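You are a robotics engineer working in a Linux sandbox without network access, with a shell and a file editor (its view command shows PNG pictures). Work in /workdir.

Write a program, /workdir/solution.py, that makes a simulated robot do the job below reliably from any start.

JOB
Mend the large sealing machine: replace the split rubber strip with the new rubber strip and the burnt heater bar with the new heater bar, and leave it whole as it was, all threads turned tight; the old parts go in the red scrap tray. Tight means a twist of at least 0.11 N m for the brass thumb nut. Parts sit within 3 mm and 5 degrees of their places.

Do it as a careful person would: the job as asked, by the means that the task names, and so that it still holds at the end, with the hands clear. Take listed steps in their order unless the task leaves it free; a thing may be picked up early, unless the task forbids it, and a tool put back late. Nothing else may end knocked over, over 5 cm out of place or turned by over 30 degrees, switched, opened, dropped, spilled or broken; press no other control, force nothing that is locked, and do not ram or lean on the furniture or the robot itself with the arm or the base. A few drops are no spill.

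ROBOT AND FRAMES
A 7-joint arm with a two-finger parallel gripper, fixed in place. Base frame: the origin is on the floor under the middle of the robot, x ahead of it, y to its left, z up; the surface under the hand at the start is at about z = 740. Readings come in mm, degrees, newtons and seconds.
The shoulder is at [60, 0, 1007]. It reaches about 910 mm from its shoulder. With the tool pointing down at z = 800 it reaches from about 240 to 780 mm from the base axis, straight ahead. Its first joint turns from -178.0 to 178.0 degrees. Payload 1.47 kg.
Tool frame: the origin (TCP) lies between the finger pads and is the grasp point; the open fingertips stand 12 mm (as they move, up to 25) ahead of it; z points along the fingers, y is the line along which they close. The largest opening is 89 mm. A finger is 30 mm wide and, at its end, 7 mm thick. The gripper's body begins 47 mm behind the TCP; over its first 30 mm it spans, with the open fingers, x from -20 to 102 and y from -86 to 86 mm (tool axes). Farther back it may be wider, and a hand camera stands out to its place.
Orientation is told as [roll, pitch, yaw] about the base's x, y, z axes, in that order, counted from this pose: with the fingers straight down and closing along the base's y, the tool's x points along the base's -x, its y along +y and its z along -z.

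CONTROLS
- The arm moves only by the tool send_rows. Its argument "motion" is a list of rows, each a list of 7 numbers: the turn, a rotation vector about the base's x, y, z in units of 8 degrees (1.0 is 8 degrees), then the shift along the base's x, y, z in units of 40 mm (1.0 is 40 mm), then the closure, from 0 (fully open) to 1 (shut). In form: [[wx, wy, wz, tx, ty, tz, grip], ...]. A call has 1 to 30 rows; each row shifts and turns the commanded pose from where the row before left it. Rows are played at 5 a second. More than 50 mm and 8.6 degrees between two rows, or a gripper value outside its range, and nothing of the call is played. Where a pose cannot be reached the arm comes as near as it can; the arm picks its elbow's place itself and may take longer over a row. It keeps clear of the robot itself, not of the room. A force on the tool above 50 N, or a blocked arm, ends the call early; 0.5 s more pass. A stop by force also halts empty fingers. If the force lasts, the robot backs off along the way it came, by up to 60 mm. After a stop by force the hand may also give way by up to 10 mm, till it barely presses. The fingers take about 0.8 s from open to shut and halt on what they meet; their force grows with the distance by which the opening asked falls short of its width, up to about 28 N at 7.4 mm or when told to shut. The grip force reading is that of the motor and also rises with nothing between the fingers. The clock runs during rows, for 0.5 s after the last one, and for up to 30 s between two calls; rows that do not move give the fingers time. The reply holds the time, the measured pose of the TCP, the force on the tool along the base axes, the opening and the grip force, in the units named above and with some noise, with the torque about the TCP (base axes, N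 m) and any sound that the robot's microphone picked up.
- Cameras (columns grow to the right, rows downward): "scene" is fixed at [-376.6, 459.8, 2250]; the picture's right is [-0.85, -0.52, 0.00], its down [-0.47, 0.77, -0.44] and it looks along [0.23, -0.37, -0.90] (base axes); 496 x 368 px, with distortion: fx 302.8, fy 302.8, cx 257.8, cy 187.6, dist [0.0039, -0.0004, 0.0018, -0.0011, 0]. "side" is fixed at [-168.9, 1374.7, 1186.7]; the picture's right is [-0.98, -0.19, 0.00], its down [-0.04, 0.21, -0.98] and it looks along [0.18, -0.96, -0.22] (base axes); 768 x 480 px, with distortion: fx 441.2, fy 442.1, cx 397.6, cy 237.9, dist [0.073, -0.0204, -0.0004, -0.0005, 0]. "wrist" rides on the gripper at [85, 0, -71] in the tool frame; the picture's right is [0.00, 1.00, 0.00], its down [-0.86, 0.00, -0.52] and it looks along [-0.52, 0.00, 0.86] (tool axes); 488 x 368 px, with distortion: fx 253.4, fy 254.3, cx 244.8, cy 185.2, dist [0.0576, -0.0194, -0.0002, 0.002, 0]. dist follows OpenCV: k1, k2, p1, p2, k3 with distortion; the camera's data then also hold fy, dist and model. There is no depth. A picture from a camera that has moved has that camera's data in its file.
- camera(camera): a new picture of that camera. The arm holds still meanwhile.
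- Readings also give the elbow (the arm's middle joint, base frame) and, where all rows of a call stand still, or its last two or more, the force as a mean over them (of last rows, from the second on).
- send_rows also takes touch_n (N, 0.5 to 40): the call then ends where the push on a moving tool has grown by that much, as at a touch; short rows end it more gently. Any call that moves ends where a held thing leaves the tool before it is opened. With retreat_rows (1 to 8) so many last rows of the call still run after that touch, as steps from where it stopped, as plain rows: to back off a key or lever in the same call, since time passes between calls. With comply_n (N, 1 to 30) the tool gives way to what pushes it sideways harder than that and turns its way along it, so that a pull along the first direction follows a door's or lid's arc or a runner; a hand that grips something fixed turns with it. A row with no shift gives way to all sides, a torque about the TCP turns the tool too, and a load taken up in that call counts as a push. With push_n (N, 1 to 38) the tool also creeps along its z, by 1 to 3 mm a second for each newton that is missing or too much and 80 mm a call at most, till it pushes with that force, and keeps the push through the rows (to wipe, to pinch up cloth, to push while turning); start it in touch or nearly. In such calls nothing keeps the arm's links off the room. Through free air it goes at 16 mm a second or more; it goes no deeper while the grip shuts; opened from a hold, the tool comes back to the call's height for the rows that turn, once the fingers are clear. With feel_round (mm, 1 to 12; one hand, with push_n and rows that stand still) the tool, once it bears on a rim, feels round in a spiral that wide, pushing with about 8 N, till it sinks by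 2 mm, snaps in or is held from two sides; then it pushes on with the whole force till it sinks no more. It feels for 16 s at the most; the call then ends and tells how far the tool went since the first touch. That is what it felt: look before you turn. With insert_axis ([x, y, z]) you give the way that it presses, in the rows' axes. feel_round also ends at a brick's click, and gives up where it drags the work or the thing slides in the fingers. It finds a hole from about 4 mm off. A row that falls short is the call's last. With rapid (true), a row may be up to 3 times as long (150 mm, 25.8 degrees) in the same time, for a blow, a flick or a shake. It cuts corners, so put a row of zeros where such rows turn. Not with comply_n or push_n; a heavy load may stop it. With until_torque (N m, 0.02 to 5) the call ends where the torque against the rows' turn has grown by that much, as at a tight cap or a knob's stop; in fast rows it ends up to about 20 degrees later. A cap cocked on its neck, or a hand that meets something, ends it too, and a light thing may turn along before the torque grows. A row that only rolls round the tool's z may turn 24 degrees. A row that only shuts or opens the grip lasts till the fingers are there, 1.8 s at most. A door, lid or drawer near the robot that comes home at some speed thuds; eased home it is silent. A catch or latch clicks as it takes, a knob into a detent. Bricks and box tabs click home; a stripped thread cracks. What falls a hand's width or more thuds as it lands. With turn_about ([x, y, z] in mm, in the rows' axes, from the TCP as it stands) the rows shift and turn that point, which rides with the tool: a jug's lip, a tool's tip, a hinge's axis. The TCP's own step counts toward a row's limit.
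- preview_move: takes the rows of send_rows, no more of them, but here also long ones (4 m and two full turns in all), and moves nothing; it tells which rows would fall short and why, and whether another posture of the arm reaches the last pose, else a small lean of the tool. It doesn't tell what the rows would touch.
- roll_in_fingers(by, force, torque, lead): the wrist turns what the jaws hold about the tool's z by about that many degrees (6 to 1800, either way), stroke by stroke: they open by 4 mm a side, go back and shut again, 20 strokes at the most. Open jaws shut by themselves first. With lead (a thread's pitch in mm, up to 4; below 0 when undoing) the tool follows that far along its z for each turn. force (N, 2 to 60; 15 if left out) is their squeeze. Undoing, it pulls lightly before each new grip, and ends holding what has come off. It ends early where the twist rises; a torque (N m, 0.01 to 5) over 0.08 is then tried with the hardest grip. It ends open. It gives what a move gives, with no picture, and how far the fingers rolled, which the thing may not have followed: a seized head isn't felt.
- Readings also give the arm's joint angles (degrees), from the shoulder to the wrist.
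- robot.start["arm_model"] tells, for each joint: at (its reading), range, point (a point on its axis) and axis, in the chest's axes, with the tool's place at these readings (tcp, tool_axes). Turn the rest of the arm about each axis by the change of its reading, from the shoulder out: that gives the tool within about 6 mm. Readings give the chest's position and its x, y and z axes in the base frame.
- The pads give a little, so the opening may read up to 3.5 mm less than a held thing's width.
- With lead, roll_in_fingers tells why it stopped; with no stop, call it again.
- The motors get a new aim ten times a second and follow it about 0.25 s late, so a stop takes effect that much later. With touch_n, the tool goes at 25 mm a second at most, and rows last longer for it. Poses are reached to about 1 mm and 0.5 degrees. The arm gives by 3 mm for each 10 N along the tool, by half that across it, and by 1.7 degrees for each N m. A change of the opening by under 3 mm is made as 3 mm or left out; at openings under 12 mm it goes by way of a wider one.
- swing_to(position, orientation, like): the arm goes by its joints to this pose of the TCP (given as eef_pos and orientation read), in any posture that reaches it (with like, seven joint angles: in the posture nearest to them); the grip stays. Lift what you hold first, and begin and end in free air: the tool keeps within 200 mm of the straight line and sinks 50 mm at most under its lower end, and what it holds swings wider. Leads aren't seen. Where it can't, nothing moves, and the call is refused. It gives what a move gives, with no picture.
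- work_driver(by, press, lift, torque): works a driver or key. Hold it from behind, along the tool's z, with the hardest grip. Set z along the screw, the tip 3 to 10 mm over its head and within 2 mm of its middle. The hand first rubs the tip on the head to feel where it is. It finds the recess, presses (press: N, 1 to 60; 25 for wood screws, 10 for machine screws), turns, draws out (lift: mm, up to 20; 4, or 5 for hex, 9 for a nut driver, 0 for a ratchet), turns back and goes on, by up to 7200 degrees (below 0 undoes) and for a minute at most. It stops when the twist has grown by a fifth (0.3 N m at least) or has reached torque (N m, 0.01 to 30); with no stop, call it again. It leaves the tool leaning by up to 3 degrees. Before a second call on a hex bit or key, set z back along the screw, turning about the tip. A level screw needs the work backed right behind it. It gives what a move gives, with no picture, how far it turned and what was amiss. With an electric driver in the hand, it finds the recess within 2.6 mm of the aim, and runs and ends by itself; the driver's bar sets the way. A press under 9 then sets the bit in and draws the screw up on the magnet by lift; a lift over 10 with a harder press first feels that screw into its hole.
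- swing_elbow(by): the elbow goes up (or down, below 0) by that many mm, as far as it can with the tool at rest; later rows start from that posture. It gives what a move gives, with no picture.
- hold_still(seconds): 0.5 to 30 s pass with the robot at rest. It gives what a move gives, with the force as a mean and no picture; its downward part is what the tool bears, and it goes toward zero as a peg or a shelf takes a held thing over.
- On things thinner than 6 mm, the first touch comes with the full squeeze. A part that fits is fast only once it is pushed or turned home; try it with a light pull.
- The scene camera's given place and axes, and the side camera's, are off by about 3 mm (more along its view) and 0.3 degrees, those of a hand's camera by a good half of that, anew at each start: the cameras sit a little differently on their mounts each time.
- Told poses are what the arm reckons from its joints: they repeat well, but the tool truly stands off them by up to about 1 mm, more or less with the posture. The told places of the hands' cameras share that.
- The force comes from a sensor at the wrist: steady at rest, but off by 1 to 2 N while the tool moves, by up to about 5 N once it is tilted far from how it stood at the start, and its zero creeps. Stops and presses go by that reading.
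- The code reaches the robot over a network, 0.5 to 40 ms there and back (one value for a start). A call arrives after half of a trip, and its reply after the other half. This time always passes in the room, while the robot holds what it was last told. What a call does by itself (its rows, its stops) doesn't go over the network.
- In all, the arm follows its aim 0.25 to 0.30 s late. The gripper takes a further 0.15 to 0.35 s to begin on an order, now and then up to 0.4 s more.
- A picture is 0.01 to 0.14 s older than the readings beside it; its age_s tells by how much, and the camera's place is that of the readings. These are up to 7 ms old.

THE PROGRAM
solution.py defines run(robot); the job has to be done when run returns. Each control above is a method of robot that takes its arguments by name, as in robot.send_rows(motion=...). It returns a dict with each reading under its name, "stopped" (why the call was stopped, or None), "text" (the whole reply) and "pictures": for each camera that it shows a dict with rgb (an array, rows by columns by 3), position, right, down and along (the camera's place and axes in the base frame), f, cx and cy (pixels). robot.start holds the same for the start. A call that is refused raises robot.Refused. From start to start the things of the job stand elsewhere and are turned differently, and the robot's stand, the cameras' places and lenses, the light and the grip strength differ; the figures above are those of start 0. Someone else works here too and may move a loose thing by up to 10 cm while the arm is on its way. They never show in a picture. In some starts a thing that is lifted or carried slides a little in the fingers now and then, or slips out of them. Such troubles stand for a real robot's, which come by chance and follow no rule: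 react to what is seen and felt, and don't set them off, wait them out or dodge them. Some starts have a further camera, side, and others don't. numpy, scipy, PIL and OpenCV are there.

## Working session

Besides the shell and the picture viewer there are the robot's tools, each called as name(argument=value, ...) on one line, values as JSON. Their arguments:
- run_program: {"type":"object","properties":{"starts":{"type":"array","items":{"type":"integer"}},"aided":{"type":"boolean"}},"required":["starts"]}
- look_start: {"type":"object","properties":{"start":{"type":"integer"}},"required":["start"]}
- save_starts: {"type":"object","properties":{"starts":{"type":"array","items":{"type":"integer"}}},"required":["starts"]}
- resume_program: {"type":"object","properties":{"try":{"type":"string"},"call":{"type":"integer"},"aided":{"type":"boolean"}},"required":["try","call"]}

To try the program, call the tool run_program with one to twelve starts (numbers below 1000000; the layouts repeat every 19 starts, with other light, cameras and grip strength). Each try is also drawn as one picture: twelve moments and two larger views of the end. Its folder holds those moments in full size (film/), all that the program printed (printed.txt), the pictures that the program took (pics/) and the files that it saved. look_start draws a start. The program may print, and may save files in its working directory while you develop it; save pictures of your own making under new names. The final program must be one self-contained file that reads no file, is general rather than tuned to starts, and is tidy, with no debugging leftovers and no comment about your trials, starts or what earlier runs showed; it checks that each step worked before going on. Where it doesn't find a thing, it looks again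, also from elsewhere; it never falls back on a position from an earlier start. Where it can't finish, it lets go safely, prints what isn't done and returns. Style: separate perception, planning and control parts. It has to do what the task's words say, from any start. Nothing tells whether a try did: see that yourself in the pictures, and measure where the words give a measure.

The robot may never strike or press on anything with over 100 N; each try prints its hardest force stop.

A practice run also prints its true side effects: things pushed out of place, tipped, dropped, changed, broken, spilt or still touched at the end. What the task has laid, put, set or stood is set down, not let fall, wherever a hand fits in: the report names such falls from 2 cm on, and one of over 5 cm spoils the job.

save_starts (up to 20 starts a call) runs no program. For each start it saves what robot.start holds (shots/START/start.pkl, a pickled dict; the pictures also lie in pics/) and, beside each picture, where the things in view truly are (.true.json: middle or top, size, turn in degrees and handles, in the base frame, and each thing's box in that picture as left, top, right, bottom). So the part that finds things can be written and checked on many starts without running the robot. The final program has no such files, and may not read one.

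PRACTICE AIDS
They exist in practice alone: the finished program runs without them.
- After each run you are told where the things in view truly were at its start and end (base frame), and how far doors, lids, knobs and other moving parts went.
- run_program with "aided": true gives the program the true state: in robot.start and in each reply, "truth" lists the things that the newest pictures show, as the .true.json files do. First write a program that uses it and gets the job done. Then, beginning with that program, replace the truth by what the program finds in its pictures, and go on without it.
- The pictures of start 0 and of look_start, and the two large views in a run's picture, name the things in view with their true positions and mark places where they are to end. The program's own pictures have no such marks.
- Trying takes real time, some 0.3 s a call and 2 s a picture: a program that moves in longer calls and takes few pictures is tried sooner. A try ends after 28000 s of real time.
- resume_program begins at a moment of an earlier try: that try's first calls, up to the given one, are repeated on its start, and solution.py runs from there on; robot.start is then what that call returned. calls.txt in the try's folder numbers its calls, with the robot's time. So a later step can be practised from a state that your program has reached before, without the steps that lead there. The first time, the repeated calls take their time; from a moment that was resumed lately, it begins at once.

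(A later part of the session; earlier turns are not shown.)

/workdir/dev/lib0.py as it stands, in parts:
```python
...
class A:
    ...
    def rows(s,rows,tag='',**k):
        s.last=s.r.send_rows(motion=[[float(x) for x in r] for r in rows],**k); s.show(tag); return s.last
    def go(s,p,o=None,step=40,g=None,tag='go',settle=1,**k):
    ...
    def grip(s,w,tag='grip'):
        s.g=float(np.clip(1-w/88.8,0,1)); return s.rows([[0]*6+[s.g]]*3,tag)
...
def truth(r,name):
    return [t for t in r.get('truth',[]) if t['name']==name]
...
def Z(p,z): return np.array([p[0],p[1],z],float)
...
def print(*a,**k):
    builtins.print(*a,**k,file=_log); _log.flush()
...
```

resume_program(try="007_start6", call=65, aided=true)

```text
start 6: the program ran to its end; ended at 665 s after 121 calls; force stops 0; side effects: none; picture: runs/010_start6/film.png
truly, at the start (base frame, mm): large vacuum sealer middle [423.0, 254.0, 758.0], turned -98.0 degrees; new heater bar middle [606.0, 170.0, 746.0], turned -89.0 degrees; brass thumb nut middle [412.0, 379.0, 773.0], turned -98.0 degrees; brass thumb nut middle [378.0, 137.0, 773.0], turned -98.0 degrees; foam ring middle [437.0, 252.0, 768.0], turned -98.0 degrees; foam ring middle [512.0, 241.0, 768.0], turned -98.0 degrees; new rubber strip middle [666.0, 177.0, 747.0], turned -94.0 degrees; split rubber strip middle [554.0, 235.0, 767.0], turned -98.0 degrees; burnt heater bar middle [395.0, 258.0, 767.0], turned -98.0 degrees; scrap top [514.0, -85.0, 744.0], turned -100.0 degrees; red scrap tray middle [514.0, -85.0, 751.0], turned -100.0 degrees; large sealer lid middle [525.0, 239.0, 752.0], turned to 180.0 degrees (shut 0.0, open 180.0)
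truly, at the end (base frame, mm): large vacuum sealer middle [419.0, 251.0, 758.0], turned -98.0 degrees; new heater bar middle [606.0, 170.0, 746.0], turned -89.0 degrees; brass thumb nut middle [419.0, 68.0, 749.0], turned -101.0 degrees; foam ring middle [433.0, 249.0, 768.0], turned -98.0 degrees; foam ring middle [508.0, 238.0, 768.0], turned -98.0 degrees; new rubber strip middle [666.0, 177.0, 747.0], turned -94.0 degrees; split rubber strip middle [550.0, 232.0, 767.0], turned -98.0 degrees; burnt heater bar middle [392.0, 256.0, 769.0], turned -98.0 degrees; large sealer lid middle [522.0, 236.0, 752.0], turned to 180.0 degrees (shut 0.0, open 180.0); red scrap tray middle [514.0, -85.0, 751.0], turned -100.0 degrees; white card box lid flap middle [463.0, 469.0, 741.0], turned to 0.0 degrees (shut 90.0, open 0.0); white card box right lid wing middle [372.0, 548.0, 741.0], turned to 0.0 degrees (shut 90.0, open 0.0); white card box lid middle [463.0, 550.0, 741.0], turned to 0.0 degrees (shut 90.0, open 0.0); leaflet middle [832.0, 178.0, 873.0], turned -102.0 degrees
truly, parts that move: large sealer lid turns from 0 (shut) to 180 (open) degrees: 180 at the start, 180 to 180 on the way, 180 at the end; white card box lid flap turns from 90 (shut) to 0 (open) degrees: 0 at the start, 0 to 0 on the way, 0 at the end; white card box right lid wing turns from 90 (shut) to 0 (open) degrees: 0 at the start, 0 to 0 on the way, 0 at the end; white card box lid turns from 90 (shut) to 0 (open) degrees: 0 at the start, 0 to 0 on the way, 0 at the end; white card box left lid wing turns from 90 (shut) to 0 (open) degrees: 0 at the start, 0 to 0 on the way, 0 at the end
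```

```bash
cd /workdir; d=$(ls -d runs/* | tail -1); echo $d; grep -v '^up' $d/log.txt | sed 's/| 419 68 749[^|]*//; s/stopped in row/STOP/' | cut -c1-170 | tail -n +3
```

```text
runs/010_start6
touch 469.8 p 395.3 258.8 794 o -0.1 0.3 -98 F -0.2 -0.8 0.3 T 0.16 -0.04 0 w 14.1 27.9 STOP 19: the force on the tool   | 396 258 769 y-98 t1 762 777
grip 471.4 p 395.2 258.8 793.9 o 0.2 0 -98 F -0.15 -0.35 0.2 T 0.05 -0.02 0 w 28.3 0.1    | 395 258 769 y-98 t2 761 777
go 472.9 p 395.1 258 829.9 o 0.2 0 -98 F 0 -0.1 0.2 T 0.02 0 0 w 34.4 0.0    | 395 258 769 y-98 t2 761 777
go 474.7 p 369.2 74 830.2 o 0.3 0.1 -98 F 0 -0.2 0.2 T 0.03 -0.01 0.01 w 34.4 0.1    | 370 74 749 y82 t0 740 759
go 476.1 p 369.8 75.2 777.8 o 0.2 0 -98 F 0.31 -0.27 0.29 T 0.07 -0.01 0.01 w 34.4 0.1    | 370 74 749 y82 t0 740 759
grip 477.7 p 369.8 75.2 777.9 o 0.2 0 -98 F -0.09 -0.47 0.68 T 0.05 -0.02 0.01 w 20.7 28.0    | 370 74 750 y82 t1 740 759
go 478.9 p 369.7 74.1 825.2 o 0.2 0 -98 F 0 0 -0.1 T 0.01 0 0.01 w 20.7 27.7    | 370 73 797 y82 t1 787 807
go 480.1 p 378 137.1 824.6 o 0.2 0 -97.9 F -0.2 -0.3 0 T 0.05 -0.04 0 w 20.7 28.2    | 378 137 796 y82 t1 787 806
--- 0 0 [377.5 137.1   0. ]
go 481.1 p 377.4 136.8 817 o 0 -0.1 -98 F -0.4 -0.3 0.1 T 0.03 -0.05 0.01 w 20.7 27.9    | 377 136 789 y82 t1 779 799
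touch 484.6 p 377.8 137.2 805.8 o 0.1 0 -98 F 0.6 0.5 1.1 T 0.01 -0.03 0.02 w 20.7 28.1 STOP 15: the force on the tool   | 378 137 778 y82 t0 768 787
--- 0 1 [378.5 137.    0. ]
go 486.6 p 379 136.7 817 o 0 0 -98 F -0.2 0 0.2 T 0 -0.04 0.01 w 20.7 27.8    | 379 136 789 y82 t2 779 799
touch 488.5 p 379.1 136.9 813.7 o 0 -0.1 -98 F 0 -0.2 0.7 T 0.01 -0.02 0.01 w 20.7 27.7 STOP 7: the force on the tool    | 379 136 785 y82 t2 775 795
--- 0 -1 [376.5 137.2   0. ]
go 490.5 p 376.8 137.8 817.3 o -0.3 0.3 -98 F -0.1 -0.3 0.1 T 0.03 -0.02 0.01 w 20.7 27.7    | 377 137 789 y82 t2 779 799
touch 492.5 p 376.8 137.9 813.6 o -0.3 0.3 -98 F -0.2 -0.3 0.5 T 0.04 -0.05 0 w 20.7 27.8 STOP 7: the force on the tool    | 377 137 785 y82 t2 775 795
--- 0 1.7 [379.2 136.9   0. ]
go 494.5 p 379.5 137 817.2 o 0 -0.1 -98 F -0.4 -0.3 0.1 T 0.04 -0.07 0 w 20.7 28.3    | 379 136 789 y82 t3 779 799
touch 496.5 p 379.5 137.1 813.6 o 0 -0.1 -98 F 0.1 -0.6 0.3 T 0.06 0.01 0 w 20.7 27.8 STOP 7: the force on the tool    | 379 136 785 y82 t3 775 795
--- 0 -1.7 [375.8 137.3   0. ]
go 498.5 p 376.3 137.6 816.8 o 0 -0.1 -98 F -0.2 -0.2 -0.3 T 0.03 -0.03 0 w 20.7 28.0    | 376 137 789 y82 t3 779 799
touch 500.4 p 376.5 137.4 813.6 o 0 -0.1 -98 F -0.3 -0.6 0.5 T 0.07 -0.02 0 w 20.7 26.8 STOP 7: the force on the tool    | 376 136 785 y82 t3 775 796
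--- 0 2.5 [380.  136.8   0. ]
go 502.4 p 379.7 136.6 816.8 o 0 -0.1 -98 F -0.3 -0.2 -0.1 T 0.03 -0.04 0 w 20.7 27.4    | 380 136 788 y82 t3 778 799
touch 504.0 p 379.7 137 813.7 o 0 -0.1 -98 F -0.4 -0.4 0.8 T 0.06 -0.04 0 w 20.7 27.7 STOP 5: the force on the tool    | 380 136 785 y82 t3 775 796
--- 1.5 0 [377.3 135.6   0. ]
go 505.9 p 377.3 135.3 816.4 o 0 -0.1 -98 F 0 -0.2 -0.3 T 0.03 -0.01 0.01 w 20.7 27.7    | 377 134 788 y82 t3 778 798
touch 507.8 p 377.5 135.3 813.6 o 0.3 0.2 -98 F -0.3 -0.6 0.5 T 0.07 -0.04 0 w 20.7 27.9 STOP 7: the force on the tool    | 377 134 785 y82 t3 775 796
--- -1.5 0 [377.7 138.6   0. ]
go 509.8 p 377.6 139.1 817.6 o 0 -0.1 -98 F -0.3 -0.2 -0.2 T 0.03 -0.05 -0.01 w 20.7 27.8    | 377 138 789 y82 t3 779 800
touch 511.6 p 377.9 139.2 813.3 o -0.1 -0.1 -98 F -0.5 0 0.5 T 0.01 -0.05 0.01 w 20.7 26.8 STOP 6: the force on the tool    | 378 138 785 y82 t4 775 796
--- 0 0 [377.5 137.1   0. ]
go 513.5 p 377.4 137.7 817.1 o 0 -0.1 -98 F -0.2 -0.3 -0.2 T 0.05 -0.04 0 w 20.7 27.9    | 377 136 789 y82 t4 778 799
touch 515.2 p 377.9 137.7 813.5 o 0 -0.1 -98 F -0.3 -0.3 0.7 T 0.03 -0.03 0 w 20.7 27.9 STOP 6: the force on the tool    | 378 137 785 y82 t4 775 796
press 516.0 p 378 137.8 813.5 o -0.1 -0.1 -98 F -1 -0.6 2.8 T 0.03 0 0 w 20.7 28.0    | 378 137 785 y82 t4 775 796
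turn 518.0 p 378.2 137 814.1 o -0.3 0.3 111.7 F 0.5 -1.6 3.3 T -0.02 -0.08 0.01 w 20.7 27.4    | 378 138 786 y-69 t4 775 796
pull 518.8 p 377.8 137.1 814.2 o -0.3 0.2 111.9 F 0 0 0.9 T 0.01 -0.06 -0.01 w 20.7 27.5    | 378 138 786 y-69 t4 775 796
back 519.6 p 377.7 137.1 814.1 o -0.2 0.2 111.8 F -1.2 -0.4 3 T 0 -0.06 -0.01 w 20.7 28.0    | 378 138 786 y-69 t4 775 796
turn 528.7 p 377.3 136.9 812.5 o -0.3 0.1 111.7 F -0.4 -0.4 0.2 T 0.06 -0.06 0 w 0.0 22.9    | 144 70 56 y-78 t90 44 68
[-14.9, -8.7, 39.7, 153.7, 9.9, 33.1, 84.4]
turn 537.3 p 377.6 136.9 812.6 o -0.2 0.1 111.4 F -0.4 0.1 0.1 T -0.02 -0.07 0 w 0.0 22.7    | 144 70 56 y-78 t90 44 68
[-14.8, -8.7, 39.5, 153.7, 9.9, 33.2, 84.6]
turn 546.9 p 377.3 137.4 812.6 o -0.2 0 111.7 F -0.2 0 0.1 T 0.01 -0.04 0 w 0.0 22.7    | 144 70 56 y-78 t90 44 68
[-14.7, -8.6, 39.4, 153.7, 10.0, 33.2, 84.4]
turn 555.4 p 377.4 137.4 812.6 o -0.2 0 111.8 F -0.5 0.2 -0.2 T -0.02 -0.07 -0.01 w 0.0 22.6    | 144 70 56 y-78 t90 44 68
[-14.6, -8.6, 39.4, 153.7, 9.9, 33.2, 84.3]
turn 564.2 p 377.5 137.1 812.7 o -0.2 0 111.6 F -0.6 -0.2 0.2 T 0.03 -0.1 0 w 0.0 22.8    | 144 70 56 y-78 t90 44 68
[-14.2, -8.6, 38.9, 153.6, 9.8, 33.2, 84.5]
turn 573.1 p 377.5 137 812.6 o -0.2 0 111.4 F -0.4 0.1 0.1 T -0.02 -0.06 0 w 0.0 22.8    | 144 70 56 y-78 t90 44 68
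[-14.4, -8.6, 39.0, 153.6, 9.9, 33.3, 84.6]
turn 582.6 p 377.4 137.3 812.7 o -0.2 0 111.6 F -0.4 0.2 0.5 T -0.04 -0.06 0 w 0.0 23.1    | 144 70 56 y-78 t90 44 68
[-13.4, -8.5, 38.1, 153.7, 9.6, 33.2, 84.8]
turn 591.4 p 377.2 137.5 812.6 o -0.2 0 111.5 F -0.2 -0.1 0.2 T 0.02 -0.04 0.01 w 0.0 22.5    | 144 70 56 y-78 t90 44 68
[-12.8, -8.4, 37.5, 153.6, 9.3, 33.2, 85.1]
turn 601.3 p 377.9 137 812.6 o -0.2 0 111.9 F -0.4 0.3 0.3 T -0.04 -0.06 0 w 0.0 22.3    | 144 70 56 y-78 t90 44 68
[-12.5, -8.4, 37.1, 153.6, 9.2, 33.2, 84.7]
turn 610.1 p 378 136.8 812.7 o -0.2 0 111.4 F -0.2 0.2 0.2 T -0.04 -0.04 0.01 w 0.0 22.6    | 144 70 56 y-78 t90 44 68
[-13.8, -8.5, 38.3, 153.6, 9.6, 33.3, 84.8]
turn 618.8 p 377.7 137.5 812.8 o -0.2 0 111.7 F -0.6 0 0.4 T 0 -0.09 0.01 w 0.0 22.7    | 144 70 56 y-78 t90 44 68
[-13.4, -8.4, 38.0, 153.6, 9.5, 33.3, 84.7]
turn 627.6 p 377.9 137.2 812.5 o -0.2 0 111.4 F -0.4 0.3 0.4 T -0.03 -0.05 -0.01 w 0.0 22.3    | 144 70 56 y-78 t90 44 68
[-13.4, -8.4, 38.0, 153.6, 9.4, 33.3, 85.0]
turn 637.2 p 377.6 137.2 812.4 o -0.2 0 111.9 F -0.5 0.2 0.3 T -0.04 -0.07 0.01 w 0.0 22.7    | 144 70 56 y-78 t90 44 68
[-13.2, -8.4, 37.8, 153.6, 9.5, 33.2, 84.5]
turn 645.7 p 377.9 136.9 812.5 o -0.2 -0.1 111.5 F -0.5 -0.2 0.1 T 0.03 -0.07 0 w 0.0 23.3    | 144 70 56 y-78 t90 44 68
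[-13.1, -8.4, 37.6, 153.6, 9.4, 33.2, 84.9]
slow 646.5 p 377.9 136.9 812.6 o -0.2 0 109.1 F -0.4 -0.1 0.3 T 0.01 -0.07 -0.01 w 0.0 22.7    | 144 70 56 y-78 t90 44 68
slow 647.3 p 378 137.1 812.5 o -0.2 0 105.9 F -0.6 0.1 0.4 T -0.02 -0.09 0 w 0.0 22.2    | 144 70 56 y-78 t90 44 68
slow 648.1 p 378 137.2 812.5 o -0.2 0 102.9 F -0.3 0.1 0.4 T -0.03 -0.04 0 w 0.0 22.7    | 144 70 56 y-78 t90 44 68
slow 648.9 p 378 137.3 812.5 o -0.2 0 99.8 F -0.3 0.2 0.4 T -0.03 -0.06 0.02 w 0.0 22.9    | 144 70 56 y-78 t90 44 68
slow 649.7 p 378 137.2 812.5 o -0.2 0 97 F -0.3 0 0.5 T 0 -0.05 0.01 w 0.0 21.9    | 144 70 56 y-78 t90 44 68
slow 650.5 p 378 137.2 812.6 o -0.2 0 93.9 F -0.4 0.3 0.5 T -0.03 -0.06 0.01 w 0.0 22.4    | 144 70 56 y-78 t90 44 68
slow 651.2 p 378 137.1 812.5 o -0.2 0 90.9 F -0.6 0.1 0.3 T -0.02 -0.09 0 w 0.0 22.5    | 144 70 56 y-78 t90 44 68
slow 652.0 p 378.1 137.2 812.6 o -0.2 0 88.1 F -0.5 0 0.4 T 0 -0.07 0.01 w 0.0 22.4    | 144 70 56 y-78 t90 44 68
slow 652.8 p 378.1 137.2 812.6 o -0.2 0 85 F -0.6 0.3 0.3 T -0.06 -0.09 0.01 w 0.0 22.6    | 144 70 56 y-78 t90 44 68
slow 653.6 p 378.1 137.2 812.7 o -0.2 0 82 F -0.5 0 0.5 T -0.01 -0.08 0 w 0.0 22.7    | 144 70 56 y-78 t90 44 68
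slow 654.4 p 378.1 137.2 812.7 o -0.2 0 79.1 F -0.4 0 0.6 T 0 -0.06 0 w 0.0 22.8    | 144 70 56 y-78 t90 44 68
slow 655.2 p 378.1 137.2 812.7 o -0.2 0 75.9 F -0.2 0.1 0.5 T -0.02 -0.04 0 w 0.0 22.5    | 144 70 56 y-78 t90 44 68
slow 656.0 p 377.7 137.8 812.8 o -0.3 0 72.7 F -0.4 0 0.6 T -0.01 -0.09 0 w 0.0 22.2    | 144 70 56 y-78 t90 44 68
slow 656.8 p 377.7 136.8 811.9 o -0.3 0 70 F -0.4 0.1 0.7 T -0.02 -0.06 -0.01 w 0.0 22.4    | 144 70 56 y-78 t90 44 68
slow 657.6 p 377.8 136.8 812 o -0.3 0 67.1 F -0.5 0.2 0.3 T -0.04 -0.09 0 w 0.0 22.5    | 144 70 56 y-78 t90 44 68
slow 658.4 p 377.8 136.8 812 o -0.3 0 63.8 F -0.6 0.1 0.7 T -0.01 -0.09 0 w 0.0 22.6    | 144 70 56 y-78 t90 44 68
slow 659.1 p 377.9 136.7 812.1 o -0.3 0 60.9 F -0.3 -0.1 0.3 T 0.01 -0.05 0 w 0.0 22.6    | 144 70 56 y-78 t90 44 68
slow 659.9 p 377.9 136.7 812.1 o -0.3 0 58 F -0.1 0.2 0.8 T -0.03 -0.02 0.01 w 0.0 23.3    | 144 70 56 y-78 t90 44 68
slow 660.7 p 378 136.8 812.2 o -0.3 -0.1 54.9 F -0.3 0.4 0.1 T -0.06 -0.05 0.01 w 0.0 22.5    | 144 70 56 y-78 t90 44 68
slow 661.5 p 377.9 136.9 812.2 o -0.3 -0.1 51.8 F -0.3 0.1 0.7 T -0.02 -0.04 0 w 0.0 22.4    | 144 70 56 y-78 t90 44 68
slow 662.3 p 378 136.8 812.2 o -0.3 -0.1 48.7 F -0.4 0 0.7 T 0.01 -0.06 0.01 w 0.0 22.4    | 144 70 56 y-78 t90 44 68
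slow 663.1 p 378.1 136.7 812.3 o -0.3 -0.1 45.8 F -0.4 -0.2 0.5 T 0.03 -0.05 0 w 0.0 22.8    | 144 70 56 y-78 t90 44 68
slow 663.9 p 378 136.8 812.3 o -0.3 -0.1 43 F -0.5 0.2 0.5 T -0.04 -0.07 0.01 w 0.0 22.8    | 144 70 56 y-78 t90 44 68
slow 664.7 p 378 137 812.2 o -0.3 -0.1 39.8 F -0.3 -0.3 0.4 T 0.05 -0.05 0 w 0.0 22.4    | 144 70 56 y-78 t90 44 68
slow 665.5 p 378.1 137 812.3 o -0.3 -0.1 37.1 F -0.2 0.2 0.5 T -0.03 -0.04 -0.01 w 0.0 22.8    | 144 70 56 y-78 t90 44 68
```

```bash
cd /workdir; grep -n '484.6' runs/010_start6/calls.txt; cat > solution.py <<'E'
import sys; sys.path.insert(0,'/workdir/dev')
import numpy as np, os, time
from lib0 import *
def run(robot):
    a=A(robot); a.g=1
    a.watch=['brass thumb nut','burnt heater bar']
    def turn(deg,dz=0,tag='turn',**k):
        n=int(np.ceil(abs(deg)/23.9))
        return a.rows([[0,0,-deg/n/8,0,0,dz/n/40,a.g]]*n,tag,**k)
    a.rows([[0,0,0,0,0,-1/40,1]],'press')
    turn(150,-0.3); 
    a.rows([[0,0,0,0,0,2/40,1]],'pull'); a.rows([[0,0,0,0,0,-1/40,1]],'back')
    for i in range(14):
        a.grip(30,tag='up'); turn(-220,tag='up'); a.grip(0,tag='up')
        if a.last['width']<15: return
        r=turn(220,-0.7*220/360,until_torque=0.06)
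        if r['stopped']: print(r['text'][-300:]); break
    for i in range(12):
        turn(4,tag='slow')
    a.grip(30,tag='up'); turn(-120,tag='up'); a.grip(0,tag='up')
    for i in range(10):
        turn(10,tag='slow')
E
```

```text
77:77 484.6 s send_rows
```

resume_program(try="010_start6", call=77, aided=true)

```text
start 6: the program ran to its end; ended at 572 s after 39 calls; force stops 0; side effects: vs nut1 is still touched; picture: runs/011_start6/film.png
truly, at the start (base frame, mm): large vacuum sealer middle [423.0, 254.0, 758.0], turned -98.0 degrees; new heater bar middle [606.0, 170.0, 746.0], turned -89.0 degrees; brass thumb nut middle [412.0, 379.0, 773.0], turned -98.0 degrees; brass thumb nut middle [378.0, 137.0, 773.0], turned -98.0 degrees; foam ring middle [437.0, 252.0, 768.0], turned -98.0 degrees; foam ring middle [512.0, 241.0, 768.0], turned -98.0 degrees; new rubber strip middle [666.0, 177.0, 747.0], turned -94.0 degrees; split rubber strip middle [554.0, 235.0, 767.0], turned -98.0 degrees; burnt heater bar middle [395.0, 258.0, 767.0], turned -98.0 degrees; scrap top [514.0, -85.0, 744.0], turned -100.0 degrees; red scrap tray middle [514.0, -85.0, 751.0], turned -100.0 degrees; large sealer lid middle [525.0, 239.0, 752.0], turned to 180.0 degrees (shut 0.0, open 180.0)
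truly, at the end (base frame, mm): large vacuum sealer middle [422.0, 254.0, 758.0], turned -98.0 degrees; new heater bar middle [606.0, 170.0, 746.0], turned -89.0 degrees; brass thumb nut middle [419.0, 68.0, 749.0], turned -101.0 degrees; brass thumb nut middle [377.0, 137.0, 774.0], turned -32.0 degrees; foam ring middle [436.0, 252.0, 768.0], turned -98.0 degrees; foam ring middle [511.0, 241.0, 768.0], turned -98.0 degrees; new rubber strip middle [666.0, 177.0, 747.0], turned -94.0 degrees; split rubber strip middle [553.0, 235.0, 767.0], turned -98.0 degrees; burnt heater bar middle [395.0, 258.0, 769.0], turned -98.0 degrees; large sealer lid middle [525.0, 239.0, 752.0], turned to 180.0 degrees (shut 0.0, open 180.0); red scrap tray middle [514.0, -85.0, 751.0], turned -100.0 degrees; white card box lid flap middle [463.0, 469.0, 741.0], turned to 0.0 degrees (shut 90.0, open 0.0); white card box right lid wing middle [372.0, 548.0, 741.0], turned to 0.0 degrees (shut 90.0, open 0.0); white card box lid middle [463.0, 550.0, 741.0], turned to 0.0 degrees (shut 90.0, open 0.0); leaflet middle [832.0, 178.0, 873.0], turned -102.0 degrees
truly, parts that move: large sealer lid turns from 0 (shut) to 180 (open) degrees: 180 at the start, 180 to 180 on the way, 180 at the end; white card box lid flap turns from 90 (shut) to 0 (open) degrees: 0 at the start, 0 to 0 on the way, 0 at the end; white card box right lid wing turns from 90 (shut) to 0 (open) degrees: 0 at the start, 0 to 0 on the way, 0 at the end; white card box lid turns from 90 (shut) to 0 (open) degrees: 0 at the start, 0 to 0 on the way, 0 at the end; white card box left lid wing turns from 90 (shut) to 0 (open) degrees: 0 at the start, 0 to 0 on the way, 0 at the end
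```

```bash
cd /workdir; d=$(ls -d runs/* | tail -1); echo $d; grep -v '^up' $d/log.txt | sed 's/| 419 68 749[^|]*//; s/stopped in row/STOP/' | cut -c1-190
```

```text
runs/011_start6
press 485.4 p 377.8 137.2 806.1 o 0.1 0 -98 F 1.6 1.3 2.9 T 0.04 0 0.02 w 20.7 28.1    | 378 137 778 y82 t0 768 787 | 395 258 769 y-98 t2 761 777
turn 487.4 p 378 136 805.6 o -0.2 0.1 112 F 1.6 -1.4 3.7 T -0.01 0 0.01 w 20.7 27.4    | 378 137 777 y-68 t0 768 787 | 395 258 769 y-98 t2 761 777
pull 488.2 p 377.9 136 805.6 o -0.2 0.1 112 F 4.4 -0.6 -1.9 T -0.01 -0.06 0.01 w 20.7 28.4    | 378 137 777 y-68 t0 768 787 | 395 258 769 y-98 t2 761 777
back 489.0 p 377.9 136 805.6 o -0.2 0.1 112 F 2.7 -1 1.9 T 0.01 -0.02 0 w 20.7 27.6    | 378 137 777 y-68 t0 768 787 | 395 258 769 y-98 t2 761 777
turn 498.6 p 377.7 136.2 805.4 o -0.2 0.2 111.6 F 3 -2.3 0.2 T 0.02 -0.1 0.02 w 20.7 28.2    | 378 137 777 y71 t0 767 786 | 395 258 769 y-98 t2 761 777
turn 508.0 p 377.4 136.3 805.2 o -0.2 0.2 111.7 F 2.4 -2.5 -0.1 T 0 -0.03 0.01 w 20.7 28.0    | 377 137 777 y-149 t0 767 786 | 395 258 769 y-98 t2 761 777
turn 517.6 p 377.3 136.9 805.5 o -0.2 0 111.7 F 0 0.1 0.1 T 0.06 -0.01 0 w 20.7 28.4    | 377 137 776 y-10 t0 767 786 | 395 258 769 y-98 t2 761 777
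turn 526.8 p 377.2 137 805.3 o -0.1 0 111.8 F 1.7 0.6 0.3 T -0.01 -0.04 0 w 20.7 28.0    | 377 137 776 y130 t0 766 785 | 395 258 769 y-98 t1 761 777
turn 537.5 p 377.1 137 806 o 0 0.1 111.7 F -0.5 0.4 0.3 T -0.03 -0.08 -0.01 w 20.7 28.3    | 377 137 775 y-90 t0 766 785 | 395 258 769 y-98 t2 761 777
turn 546.6 p 377 136.5 805.7 o 0.1 0.1 111.6 F -0.6 -0.1 0.2 T 0.01 -0.06 -0.01 w 20.7 28.4    | 377 137 775 y50 t0 765 784 | 395 258 769 y-98 t2 761 777
turn 556.0 p 377 136.6 805.4 o 0.1 0.1 111.8 F 1.4 0.6 -0.4 T 0.03 -0.02 -0.02 w 20.3 27.6    | 377 137 774 y-171 t0 765 784 | 395 258 769 y-98 t1 761 777
turn 565.6 p 376.8 136.9 805.7 o -0.3 0.1 111.8 F -0.2 0.3 0.1 T -0.04 -0.07 0 w 20.3 27.8    | 377 137 774 y-31 t0 764 783 | 395 258 769 y-98 t2 761 777
```

```bash
cd /workdir; tail -5 runs/011_start6/calls.txt; cat > solution.py <<'E'
import sys; sys.path.insert(0,'/workdir/dev')
import numpy as np, os, time
from lib0 import *
def run(robot):
    a=A(robot); a.g=1
    a.watch=['brass thumb nut','burnt heater bar']
    def turn(deg,dz=0,tag='turn',**k):
        n=int(np.ceil(abs(deg)/23.9))
        return a.rows([[0,0,-deg/n/8,0,0,dz/n/40,a.g]]*n,tag,**k)
    a.grip(30,tag='up'); a.go([377,137,801.5],tag='up')
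    for i in range(3):
        a.grip(30,tag='up'); turn(-220,tag='up'); a.grip(0,tag='up')
        r=turn(220,until_torque=0.05)
        if r['stopped']: print(r['text'][-300:]); break
    for i in range(10):
        turn(4,tag='slow')
    a.grip(30,tag='up'); turn(-120,tag='up'); a.grip(0,tag='up')
    for i in range(10):
        turn(10,tag='slow')
E
```

```text
112 562.6 s send_rows
113 565.6 s send_rows
114 567.4 s send_rows
115 570.0 s send_rows
116 571.7 s send_rows
```

resume_program(try="011_start6", call=114, aided=true)

```text
start 6: the program ran to its end; ended at 599 s after 29 calls; force stops 0; side effects: vs nut1 is still touched; picture: runs/012_start6/film.png
truly, at the start (base frame, mm): large vacuum sealer middle [423.0, 254.0, 758.0], turned -98.0 degrees; new heater bar middle [606.0, 170.0, 746.0], turned -89.0 degrees; brass thumb nut middle [412.0, 379.0, 773.0], turned -98.0 degrees; brass thumb nut middle [378.0, 137.0, 773.0], turned -98.0 degrees; foam ring middle [437.0, 252.0, 768.0], turned -98.0 degrees; foam ring middle [512.0, 241.0, 768.0], turned -98.0 degrees; new rubber strip middle [666.0, 177.0, 747.0], turned -94.0 degrees; split rubber strip middle [554.0, 235.0, 767.0], turned -98.0 degrees; burnt heater bar middle [395.0, 258.0, 767.0], turned -98.0 degrees; scrap top [514.0, -85.0, 744.0], turned -100.0 degrees; red scrap tray middle [514.0, -85.0, 751.0], turned -100.0 degrees; large sealer lid middle [525.0, 239.0, 752.0], turned to 180.0 degrees (shut 0.0, open 180.0)
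truly, at the end (base frame, mm): large vacuum sealer middle [422.0, 254.0, 758.0], turned -98.0 degrees; new heater bar middle [606.0, 170.0, 746.0], turned -89.0 degrees; brass thumb nut middle [419.0, 68.0, 749.0], turned -101.0 degrees; brass thumb nut middle [377.0, 137.0, 774.0], turned 109.0 degrees; foam ring middle [436.0, 252.0, 768.0], turned -98.0 degrees; foam ring middle [511.0, 241.0, 768.0], turned -98.0 degrees; new rubber strip middle [666.0, 177.0, 747.0], turned -94.0 degrees; split rubber strip middle [553.0, 235.0, 767.0], turned -98.0 degrees; burnt heater bar middle [395.0, 258.0, 769.0], turned -98.0 degrees; large sealer lid middle [525.0, 239.0, 752.0], turned to 180.0 degrees (shut 0.0, open 180.0); red scrap tray middle [514.0, -85.0, 751.0], turned -100.0 degrees; white card box lid flap middle [463.0, 469.0, 741.0], turned to 0.0 degrees (shut 90.0, open 0.0); white card box right lid wing middle [372.0, 548.0, 741.0], turned to 0.0 degrees (shut 90.0, open 0.0); white card box lid middle [463.0, 550.0, 741.0], turned to 0.0 degrees (shut 90.0, open 0.0); leaflet middle [832.0, 178.0, 873.0], turned -102.0 degrees
truly, parts that move: large sealer lid turns from 0 (shut) to 180 (open) degrees: 180 at the start, 180 to 180 on the way, 180 at the end; white card box lid flap turns from 90 (shut) to 0 (open) degrees: 0 at the start, 0 to 0 on the way, 0 at the end; white card box right lid wing turns from 90 (shut) to 0 (open) degrees: 0 at the start, 0 to 0 on the way, 0 at the end; white card box lid turns from 90 (shut) to 0 (open) degrees: 0 at the start, 0 to 0 on the way, 0 at the end
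```

```bash
cd /workdir; d=$(ls -d runs/* | tail -1); echo $d; grep -v '^up' $d/log.txt | sed 's/| 419 68 749[^|]*//; s/stopped in row/STOP/' | cut -c1-190
```

```text
runs/012_start6
turn 577.8 p 377.6 136.5 801.7 o -0.2 0 173.7 F -0.7 0.5 0.5 T -0.06 -0.11 -0.03 w 20.7 28.1 STOP 9: the torque grew by the   | 377 137 774 y171 t0 764 783 | 395 258 769 y-98 t1 761 777
.0, 30.6, 25.8]
elbow: [80.0, 21.9, 1302.9]
joints allow a turn about the tool's z of: [150.0, -200.0]
chest position: [-0.0, 0.0, 1006.9]
chest axes: [[1.0, 0.0, 0.0], [0.0, 1.0, 0.0], [0.0, 0.0, 1.0]]
STOP 9: the torque grew by the amount asked; the commanded pose is now the measured one
slow 578.6 p 377.6 136.5 801.7 o -0.2 0 169.3 F -0.7 0 0.2 T -0.03 -0.12 0.04 w 20.7 28.3    | 377 137 774 y166 t0 764 783 | 395 258 769 y-98 t1 761 777
slow 579.4 p 377.5 136.5 801.7 o -0.2 0 165.4 F -0.8 0 0.5 T -0.04 -0.12 0.05 w 20.7 27.7    | 377 137 774 y162 t0 764 783 | 395 258 769 y-98 t1 761 777
slow 580.2 p 377.5 136.5 801.7 o -0.3 0 161.4 F -0.7 0 0.2 T -0.02 -0.1 0.05 w 20.7 28.2    | 377 137 774 y158 t0 764 783 | 395 258 769 y-98 t1 761 777
slow 581.0 p 377.5 136.4 801.7 o -0.3 0 157.4 F -0.6 0 0.2 T -0.01 -0.1 0.06 w 20.7 28.0    | 377 137 774 y154 t0 764 783 | 395 258 769 y-98 t1 761 777
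slow 581.9 p 377.5 136.4 801.7 o -0.3 0 153.5 F -0.5 0.1 0.2 T 0 -0.07 0.09 w 20.7 28.3    | 377 137 774 y151 t0 764 783 | 395 258 769 y-98 t1 761 777
slow 582.7 p 377.5 136.4 801.7 o -0.3 0 149.6 F -0.5 0.1 0.4 T -0.03 -0.05 0.11 w 20.7 28.0    | 377 137 774 y147 t0 764 783 | 395 258 769 y-98 t1 761 777
slow 583.5 p 377.5 136.3 801.7 o -0.3 0 145.7 F -0.5 0.1 0.3 T -0.04 -0.08 0.09 w 20.7 27.9    | 377 137 774 y143 t0 764 783 | 395 258 769 y-98 t1 761 777
slow 584.2 p 377.4 136.3 801.6 o -0.3 0 141.5 F -0.3 -0.1 0.2 T -0.01 -0.07 0.12 w 20.7 27.8    | 377 137 774 y139 t0 764 783 | 395 258 769 y-98 t1 761 777
slow 585.0 p 377.4 136.3 801.6 o -0.3 0 137.7 F -0.4 0 0.6 T 0 -0.04 0.11 w 20.7 28.0    | 377 137 774 y135 t0 764 783 | 395 258 769 y-98 t1 761 777
slow 585.8 p 377.3 136.3 801.6 o -0.3 0 133.6 F -0.5 0.1 0.5 T -0.01 -0.04 0.12 w 20.7 27.5    | 377 137 774 y133 t0 764 783 | 395 258 769 y-98 t1 761 777
slow 591.6 p 377.5 136.9 801.6 o -0.4 -0.1 -116.4 F -0.8 0.3 0.6 T -0.05 -0.05 0.2 w 20.7 27.6    | 377 137 774 y123 t0 764 783 | 395 258 769 y-98 t1 761 777
slow 592.4 p 377.6 136.9 801.6 o -0.4 -0.1 -126.3 F -0.5 0.3 0.1 T -0.01 -0.06 0.18 w 20.7 27.7    | 377 137 774 y117 t0 764 783 | 395 258 769 y-98 t1 761 777
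slow 593.3 p 377.8 137 801.6 o -0.4 0 -136.4 F -0.3 0 0.6 T -0.04 -0.07 0.17 w 20.7 27.7    | 377 137 774 y116 t0 764 783 | 395 258 769 y-98 t1 761 777
slow 594.0 p 378.2 137 801.7 o -0.4 0 -146.2 F 0.6 0.2 0.4 T 0.01 -0.11 0.21 w 20.7 28.3    | 377 137 774 y115 t0 764 783 | 395 258 769 y-98 t1 761 777
slow 594.8 p 377.1 136.7 801.8 o -0.4 0 -156.2 F -1.7 0.1 1.5 T -0.02 -0.11 0.16 w 20.7 27.8    | 377 137 774 y114 t0 764 783 | 395 258 769 y-98 t1 761 777
slow 595.6 p 378.1 136.8 801.7 o -0.3 0 -166.2 F 1.8 0.2 0.2 T -0.12 -0.08 0.14 w 20.7 27.7    | 377 137 774 y113 t0 764 783 | 395 258 769 y-98 t1 761 777
slow 596.4 p 378.1 136.7 801.7 o -0.3 0.1 -176.2 F 0.7 -0.5 0.5 T -0.03 -0.04 0.2 w 20.7 27.7    | 377 137 774 y112 t0 764 783 | 395 258 769 y-98 t1 761 777
slow 597.2 p 378 136.6 801.7 o -0.3 0 173.7 F -0.3 0.2 0.6 T -0.05 -0.06 0.17 w 20.7 28.0    | 377 137 774 y111 t0 764 783 | 395 258 769 y-98 t1 761 777
slow 598.0 p 378 136.4 801.7 o -0.2 0 163.8 F -0.2 -0.3 0.5 T -0.04 -0.1 0.22 w 20.7 27.6    | 377 137 774 y110 t0 764 783 | 395 258 769 y-98 t1 761 777
slow 598.8 p 377.9 136.4 801.7 o -0.2 0.1 153.7 F -0.5 -0.2 0.4 T -0.05 -0.07 0.2 w 20.7 27.7    | 377 137 774 y109 t0 764 783 | 395 258 769 y-98 t1 761 777
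```

```bash
cd /workdir; cat > solution.py <<'E'
import sys; sys.path.insert(0,'/workdir/dev')
import numpy as np, os, time
from lib0 import *
def run(robot):
    a=A(robot); a.watch=['new rubber strip']
    a.swing([500,220,900],-84)
    def st():
        robot.camera(camera='wrist'); a.still('up')
        t=truth(a.last,'new rubber strip')[0]; y=(t['yaw']+180)%180-180
        u=np.array([np.cos(np.radians(y)),np.sin(np.radians(y)),0]); v=np.array([-u[1],u[0],0])
        return np.array(t['centre']),u,v,y
    c,u,v,y=st()
    # single finger
    a.go(Z(c+v*6,810),[0,0,y],g=1-34/88.8,settle=3,tag='up'); a.go(Z(c+v*6,766.2),tag='low')
    a.rows([[0,0,0,*(v*4/40),a.g]],'near')
    for i in range(7):
        a.rows([[0,0,0,*((v*0.7+[0,0,0.8 if i<6 else 0.3])/40),a.g]]*3,'arc')
    a.go(Z(a.p,810),tag='done')
    c,u,v,y=st()
    # grip, roll, drag
    for rep in range(2):
        a.go(Z(c,800),[0,0,y],g=1-30/88.8,settle=3,tag='up'); a.go(Z(c,770),tag='low'); a.grip(0); a.go(a.p+[0,0,12],tag='lift')
        rv=np.cross([0,0,1],v)
        a.rows([[*(rv*7/8),0,0,0,1]]*5,'roll',turn_about=[0,0,-25.])
        a.touch(-16,n=2,step=1)
        w=a.last['width']; a.g=1-(w+5)/88.8
        a.rows([[0,0,0,0,0,1.5/40,a.g]]*1+[[0]*6+[a.g]]*2,'open')
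        for i in range(6):
            a.rows([[0,0,0,*((v*1+[0,0,0.2])/40),a.g]]*3,'drag')
        a.go(a.p+[0,0,30],[0,0,y],g=1-30/88.8,tag='done')
        c,u,v,y=st()
E
```

```text
(no output)
```

run_program(starts=[2], aided=true)

```text
start 2: the program ran to its end; ended at 58 s after 48 calls; force stops 0; side effects: none; picture: runs/013_start2/film.png
truly, at the start (base frame, mm): large vacuum sealer middle [333.0, 229.0, 758.0], turned -94.0 degrees; new heater bar middle [593.0, 154.0, 746.0], turned -89.0 degrees; brass thumb nut middle [314.0, 353.0, 773.0], turned -94.0 degrees; brass thumb nut middle [296.0, 109.0, 773.0], turned -94.0 degrees; foam ring middle [347.0, 228.0, 768.0], turned -94.0 degrees; foam ring middle [423.0, 223.0, 768.0], turned -94.0 degrees; new rubber strip middle [534.0, 214.0, 745.0], turned -84.0 degrees; split rubber strip middle [464.0, 220.0, 767.0], turned -94.0 degrees; burnt heater bar middle [305.0, 231.0, 767.0], turned -94.0 degrees; scrap top [443.0, -98.0, 744.0], turned -80.0 degrees; large sealer lid middle [436.0, 222.0, 752.0], turned to 180.0 degrees (shut 0.0, open 180.0); red scrap tray middle [443.0, -98.0, 751.0], turned -80.0 degrees; white card box lid flap middle [413.0, 419.0, 741.0], turned to 0.0 degrees (shut 90.0, open 0.0); leaflet middle [749.0, 158.0, 873.0], turned -87.0 degrees; white card box right lid wing middle [322.0, 498.0, 741.0], turned to 0.0 degrees (shut 90.0, open 0.0)
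truly, at the end (base frame, mm): large vacuum sealer middle [333.0, 229.0, 758.0], turned -94.0 degrees; new heater bar middle [595.0, 154.0, 746.0], turned -90.0 degrees; brass thumb nut middle [314.0, 353.0, 773.0], turned -94.0 degrees; brass thumb nut middle [296.0, 109.0, 773.0], turned -94.0 degrees; foam ring middle [347.0, 228.0, 768.0], turned -94.0 degrees; foam ring middle [423.0, 223.0, 768.0], turned -94.0 degrees; new rubber strip middle [534.0, 214.0, 745.0], turned -84.0 degrees; split rubber strip middle [464.0, 220.0, 767.0], turned -94.0 degrees; burnt heater bar middle [305.0, 231.0, 767.0], turned -94.0 degrees; scrap top [443.0, -98.0, 744.0], turned -80.0 degrees; large sealer lid middle [436.0, 222.0, 752.0], turned to 180.0 degrees (shut 0.0, open 180.0); leaflet middle [749.0, 158.0, 873.0], turned -87.0 degrees; white card box lid flap middle [413.0, 419.0, 741.0], turned to 0.0 degrees (shut 90.0, open 0.0); green carton middle [583.0, 490.0, 748.0], turned -85.0 degrees; white card box left lid wing middle [504.0, 498.0, 741.0], turned to 0.0 degrees (shut 90.0, open 0.0); white card box lid middle [413.0, 500.0, 741.0], turned to 0.0 degrees (shut 90.0, open 0.0)
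truly, parts that move: large sealer lid turns from 0 (shut) to 180 (open) degrees: 180 at the start, 180 to 180 on the way, 180 at the end; white card box lid flap turns from 90 (shut) to 0 (open) degrees: 0 at the start, 0 to 0 on the way, 0 at the end; white card box right lid wing turns from 90 (shut) to 0 (open) degrees: 0 at the start, 0 to 0 on the way, 0 at the end; white card box left lid wing turns from 90 (shut) to 0 (open) degrees: 0 at the start, 0 to 0 on the way, 0 at the end; white card box lid turns from 90 (shut) to 0 (open) degrees: 0 at the start, 0 to 0 on the way, 0 at the end
```

```bash
cd /workdir; d=$(ls -d runs/* | tail -1); echo $d; grep -v '^up' $d/log.txt | sed 's/ T [^w]*w/ w/; s/stopped in row.*|/STOP/' | cut -c1-150
```

```text
runs/013_start2
swing 2.1 p 499.9 219.7 900 o -0.2 0 -84.2 F 0 -0.1 0.1 w 88.8 0.2    | 534 214 745 y-84 t90 740 751
low 6.2 p 540.3 214.9 766.4 o 0.1 -0.1 -84.2 F -0.1 0.1 -0.1 w 33.5 0.0    | 534 214 745 y-84 t90 740 751
near 6.9 p 544.2 215 766 o 0 -0.1 -84.1 F -0.2 -0.2 0.2 w 33.5 0.1    | 535 214 746 y-84 t90 740 751
arc 8.1 p 546.7 215.5 768.6 o 0.1 -0.1 -84.2 F -0.2 -0.2 0.2 w 33.5 0.0    | 537 214 745 y-84 t90 740 751
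arc 9.2 p 548.5 215.8 771 o 0.1 -0.1 -84.1 F -0.1 0.1 0.5 w 33.5 0.1    | 539 215 745 y-84 t90 740 751
arc 10.4 p 550.7 216 773.5 o 0.1 -0.1 -84.2 F -0.2 -0.1 0.2 w 33.5 0.4    | 540 215 745 y-84 t90 740 751
arc 11.5 p 552.7 216.5 775.5 o 0.1 -0.1 -84.2 F -0.1 -0.2 0 w 33.5 0.1    | 540 215 745 y-84 t90 740 751
arc 12.7 p 554.9 216.8 778.1 o 0.1 -0.1 -84.2 F 0 -0.2 0 w 33.5 0.1    | 540 215 745 y-84 t90 740 751
arc 13.8 p 556.8 216.8 780.5 o 0.1 -0.1 -84.2 F -0.1 0.1 0 w 33.5 0.0    | 540 215 745 y-84 t90 740 751
arc 15.0 p 558.6 217.3 781.7 o 0.1 -0.1 -84.2 F -0.1 0 -0.1 w 33.5 0.0    | 540 215 745 y-84 t90 740 751
done 15.9 p 558.9 217.3 810.1 o 0.1 -0.1 -84.1 F 0.1 0 0 w 33.5 0.0    | 540 215 745 y-84 t90 740 751
low 19.4 p 539.8 215.5 769.6 o 0.1 -0.1 -83.7 F 0.1 0 0.1 w 29.7 0.0    | 540 215 745 y-84 t90 740 751
grip 21.1 p 539.8 215.5 769.5 o 0.1 -0.1 -83.7 F 0.04 0.02 0.16 w 13.5 27.6    | 540 215 746 y-84 t90 740 751
lift 22.1 p 539.6 215.2 781.3 o 0.1 -0.1 -83.7 F 0 -0.1 -0.2 w 13.5 28.3    | 540 215 757 y-84 t90 752 763
roll 23.6 p 555.2 216.7 777.3 o -34.9 0.3 -83.9 F -1.8 -0.9 -0.2 w 13.5 27.8    | 542 215 758 y-84 t55 748 767
touch 26.6 p 554.4 216.5 767.6 o -34.9 0.1 -83.9 F -1.5 -0.6 0.8 w 13.5 28.0 STOP 541 215 748 y-84 t55 739 757
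open 27.7 p 554.3 216.7 768.8 o -34.9 0.1 -83.9 F -1.74 -0.94 0.49 w 18.4 0.1    | 537 214 745 y-84 t90 740 751
drag 28.9 p 556.8 217.1 769.1 o -34.9 0.1 -83.9 F -1.8 -1 -0.1 w 18.4 0.1    | 537 214 745 y-84 t90 740 751
drag 30.0 p 560.6 217.6 770.6 o -34.9 0.1 -83.9 F -1.8 -0.9 -0.1 w 18.4 0.0    | 537 214 745 y-84 t90 740 751
drag 31.2 p 563.8 218.1 771.1 o -34.9 0.1 -83.9 F -1.7 -1 -0.2 w 18.4 0.0    | 537 214 745 y-84 t90 740 751
drag 32.3 p 565.8 218.2 771.2 o -34.9 0.1 -83.9 F -1.7 -1 0 w 18.4 0.0    | 537 214 745 y-84 t90 740 751
drag 33.5 p 569.2 217.7 772 o -34.9 0.1 -83.9 F -1.8 -0.9 -0.2 w 18.4 0.0    | 537 214 745 y-84 t90 740 751
drag 34.6 p 572 218.1 772.9 o -34.9 0.1 -83.9 F -2.1 -0.8 0.2 w 18.4 0.1    | 537 214 745 y-84 t90 740 751
done 36.4 p 572.4 218.1 802.6 o 0.1 0.2 -83.7 F -0.1 0 -0.1 w 30.5 0.0    | 537 214 745 y-84 t90 740 751
low 39.8 p 537.1 213.8 769.2 o 0 0.2 -84.2 F 0 0 -0.1 w 30.5 0.1    | 537 214 745 y-84 t90 740 751
grip 41.5 p 536.9 214.4 770.1 o 0 -0.1 -84.2 F 0.04 -0.1 0.12 w 13.5 27.5    | 537 214 746 y-84 t90 740 751
lift 42.5 p 536.7 214.1 781.8 o 0 -0.1 -84.2 F 0 0 -0.4 w 13.5 28.5    | 537 214 757 y-84 t90 752 763
roll 44.0 p 552.1 216.2 777.4 o -35 -0.4 -84.1 F -1.7 -0.9 -0.3 w 13.5 27.5    | 538 214 757 y-84 t55 748 766
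touch 47.0 p 551.4 215.6 767.7 o -35.1 -0.2 -84.1 F -1.8 -1 0.7 w 13.5 28.1 STOP 538 214 748 y-84 t55 739 756
open 48.2 p 551.3 215.6 769.4 o -35.1 -0.2 -84.1 F -1.81 -0.85 0.16 w 18.4 0.1    | 534 214 745 y-84 t90 740 751
drag 49.4 p 554.3 216 769.5 o -35.1 -0.2 -84.1 F -1.7 -0.7 -0.2 w 18.4 0.0    | 534 214 745 y-84 t90 740 751
drag 50.5 p 557 216.4 770.3 o -35.1 -0.2 -84.1 F -1.7 -1 -0.3 w 18.4 0.1    | 534 214 745 y-84 t90 740 751
drag 51.6 p 560.3 216.9 770.8 o -35.1 -0.2 -84.1 F -1.9 -1.1 -0.4 w 18.4 0.1    | 534 214 745 y-84 t90 740 751
drag 52.8 p 563.5 217.2 771.4 o -35.1 -0.2 -84.1 F -1.7 -0.7 -0.2 w 18.4 0.0    | 534 214 745 y-84 t90 740 751
drag 54.0 p 566.3 217.6 772.7 o -35.1 -0.2 -84.1 F -1.9 -0.7 -0.5 w 18.4 0.2    | 534 214 745 y-84 t90 740 751
drag 55.1 p 568.9 217.9 772.6 o -35.1 -0.2 -84.1 F -1.8 -0.9 -0.4 w 18.4 0.0    | 534 214 745 y-84 t90 740 751
done 56.9 p 569.3 217.1 803.2 o 0 0 -84.2 F 0.1 -0.1 -0.1 w 30.5 0.1    | 534 214 745 y-84 t90 740 751
```

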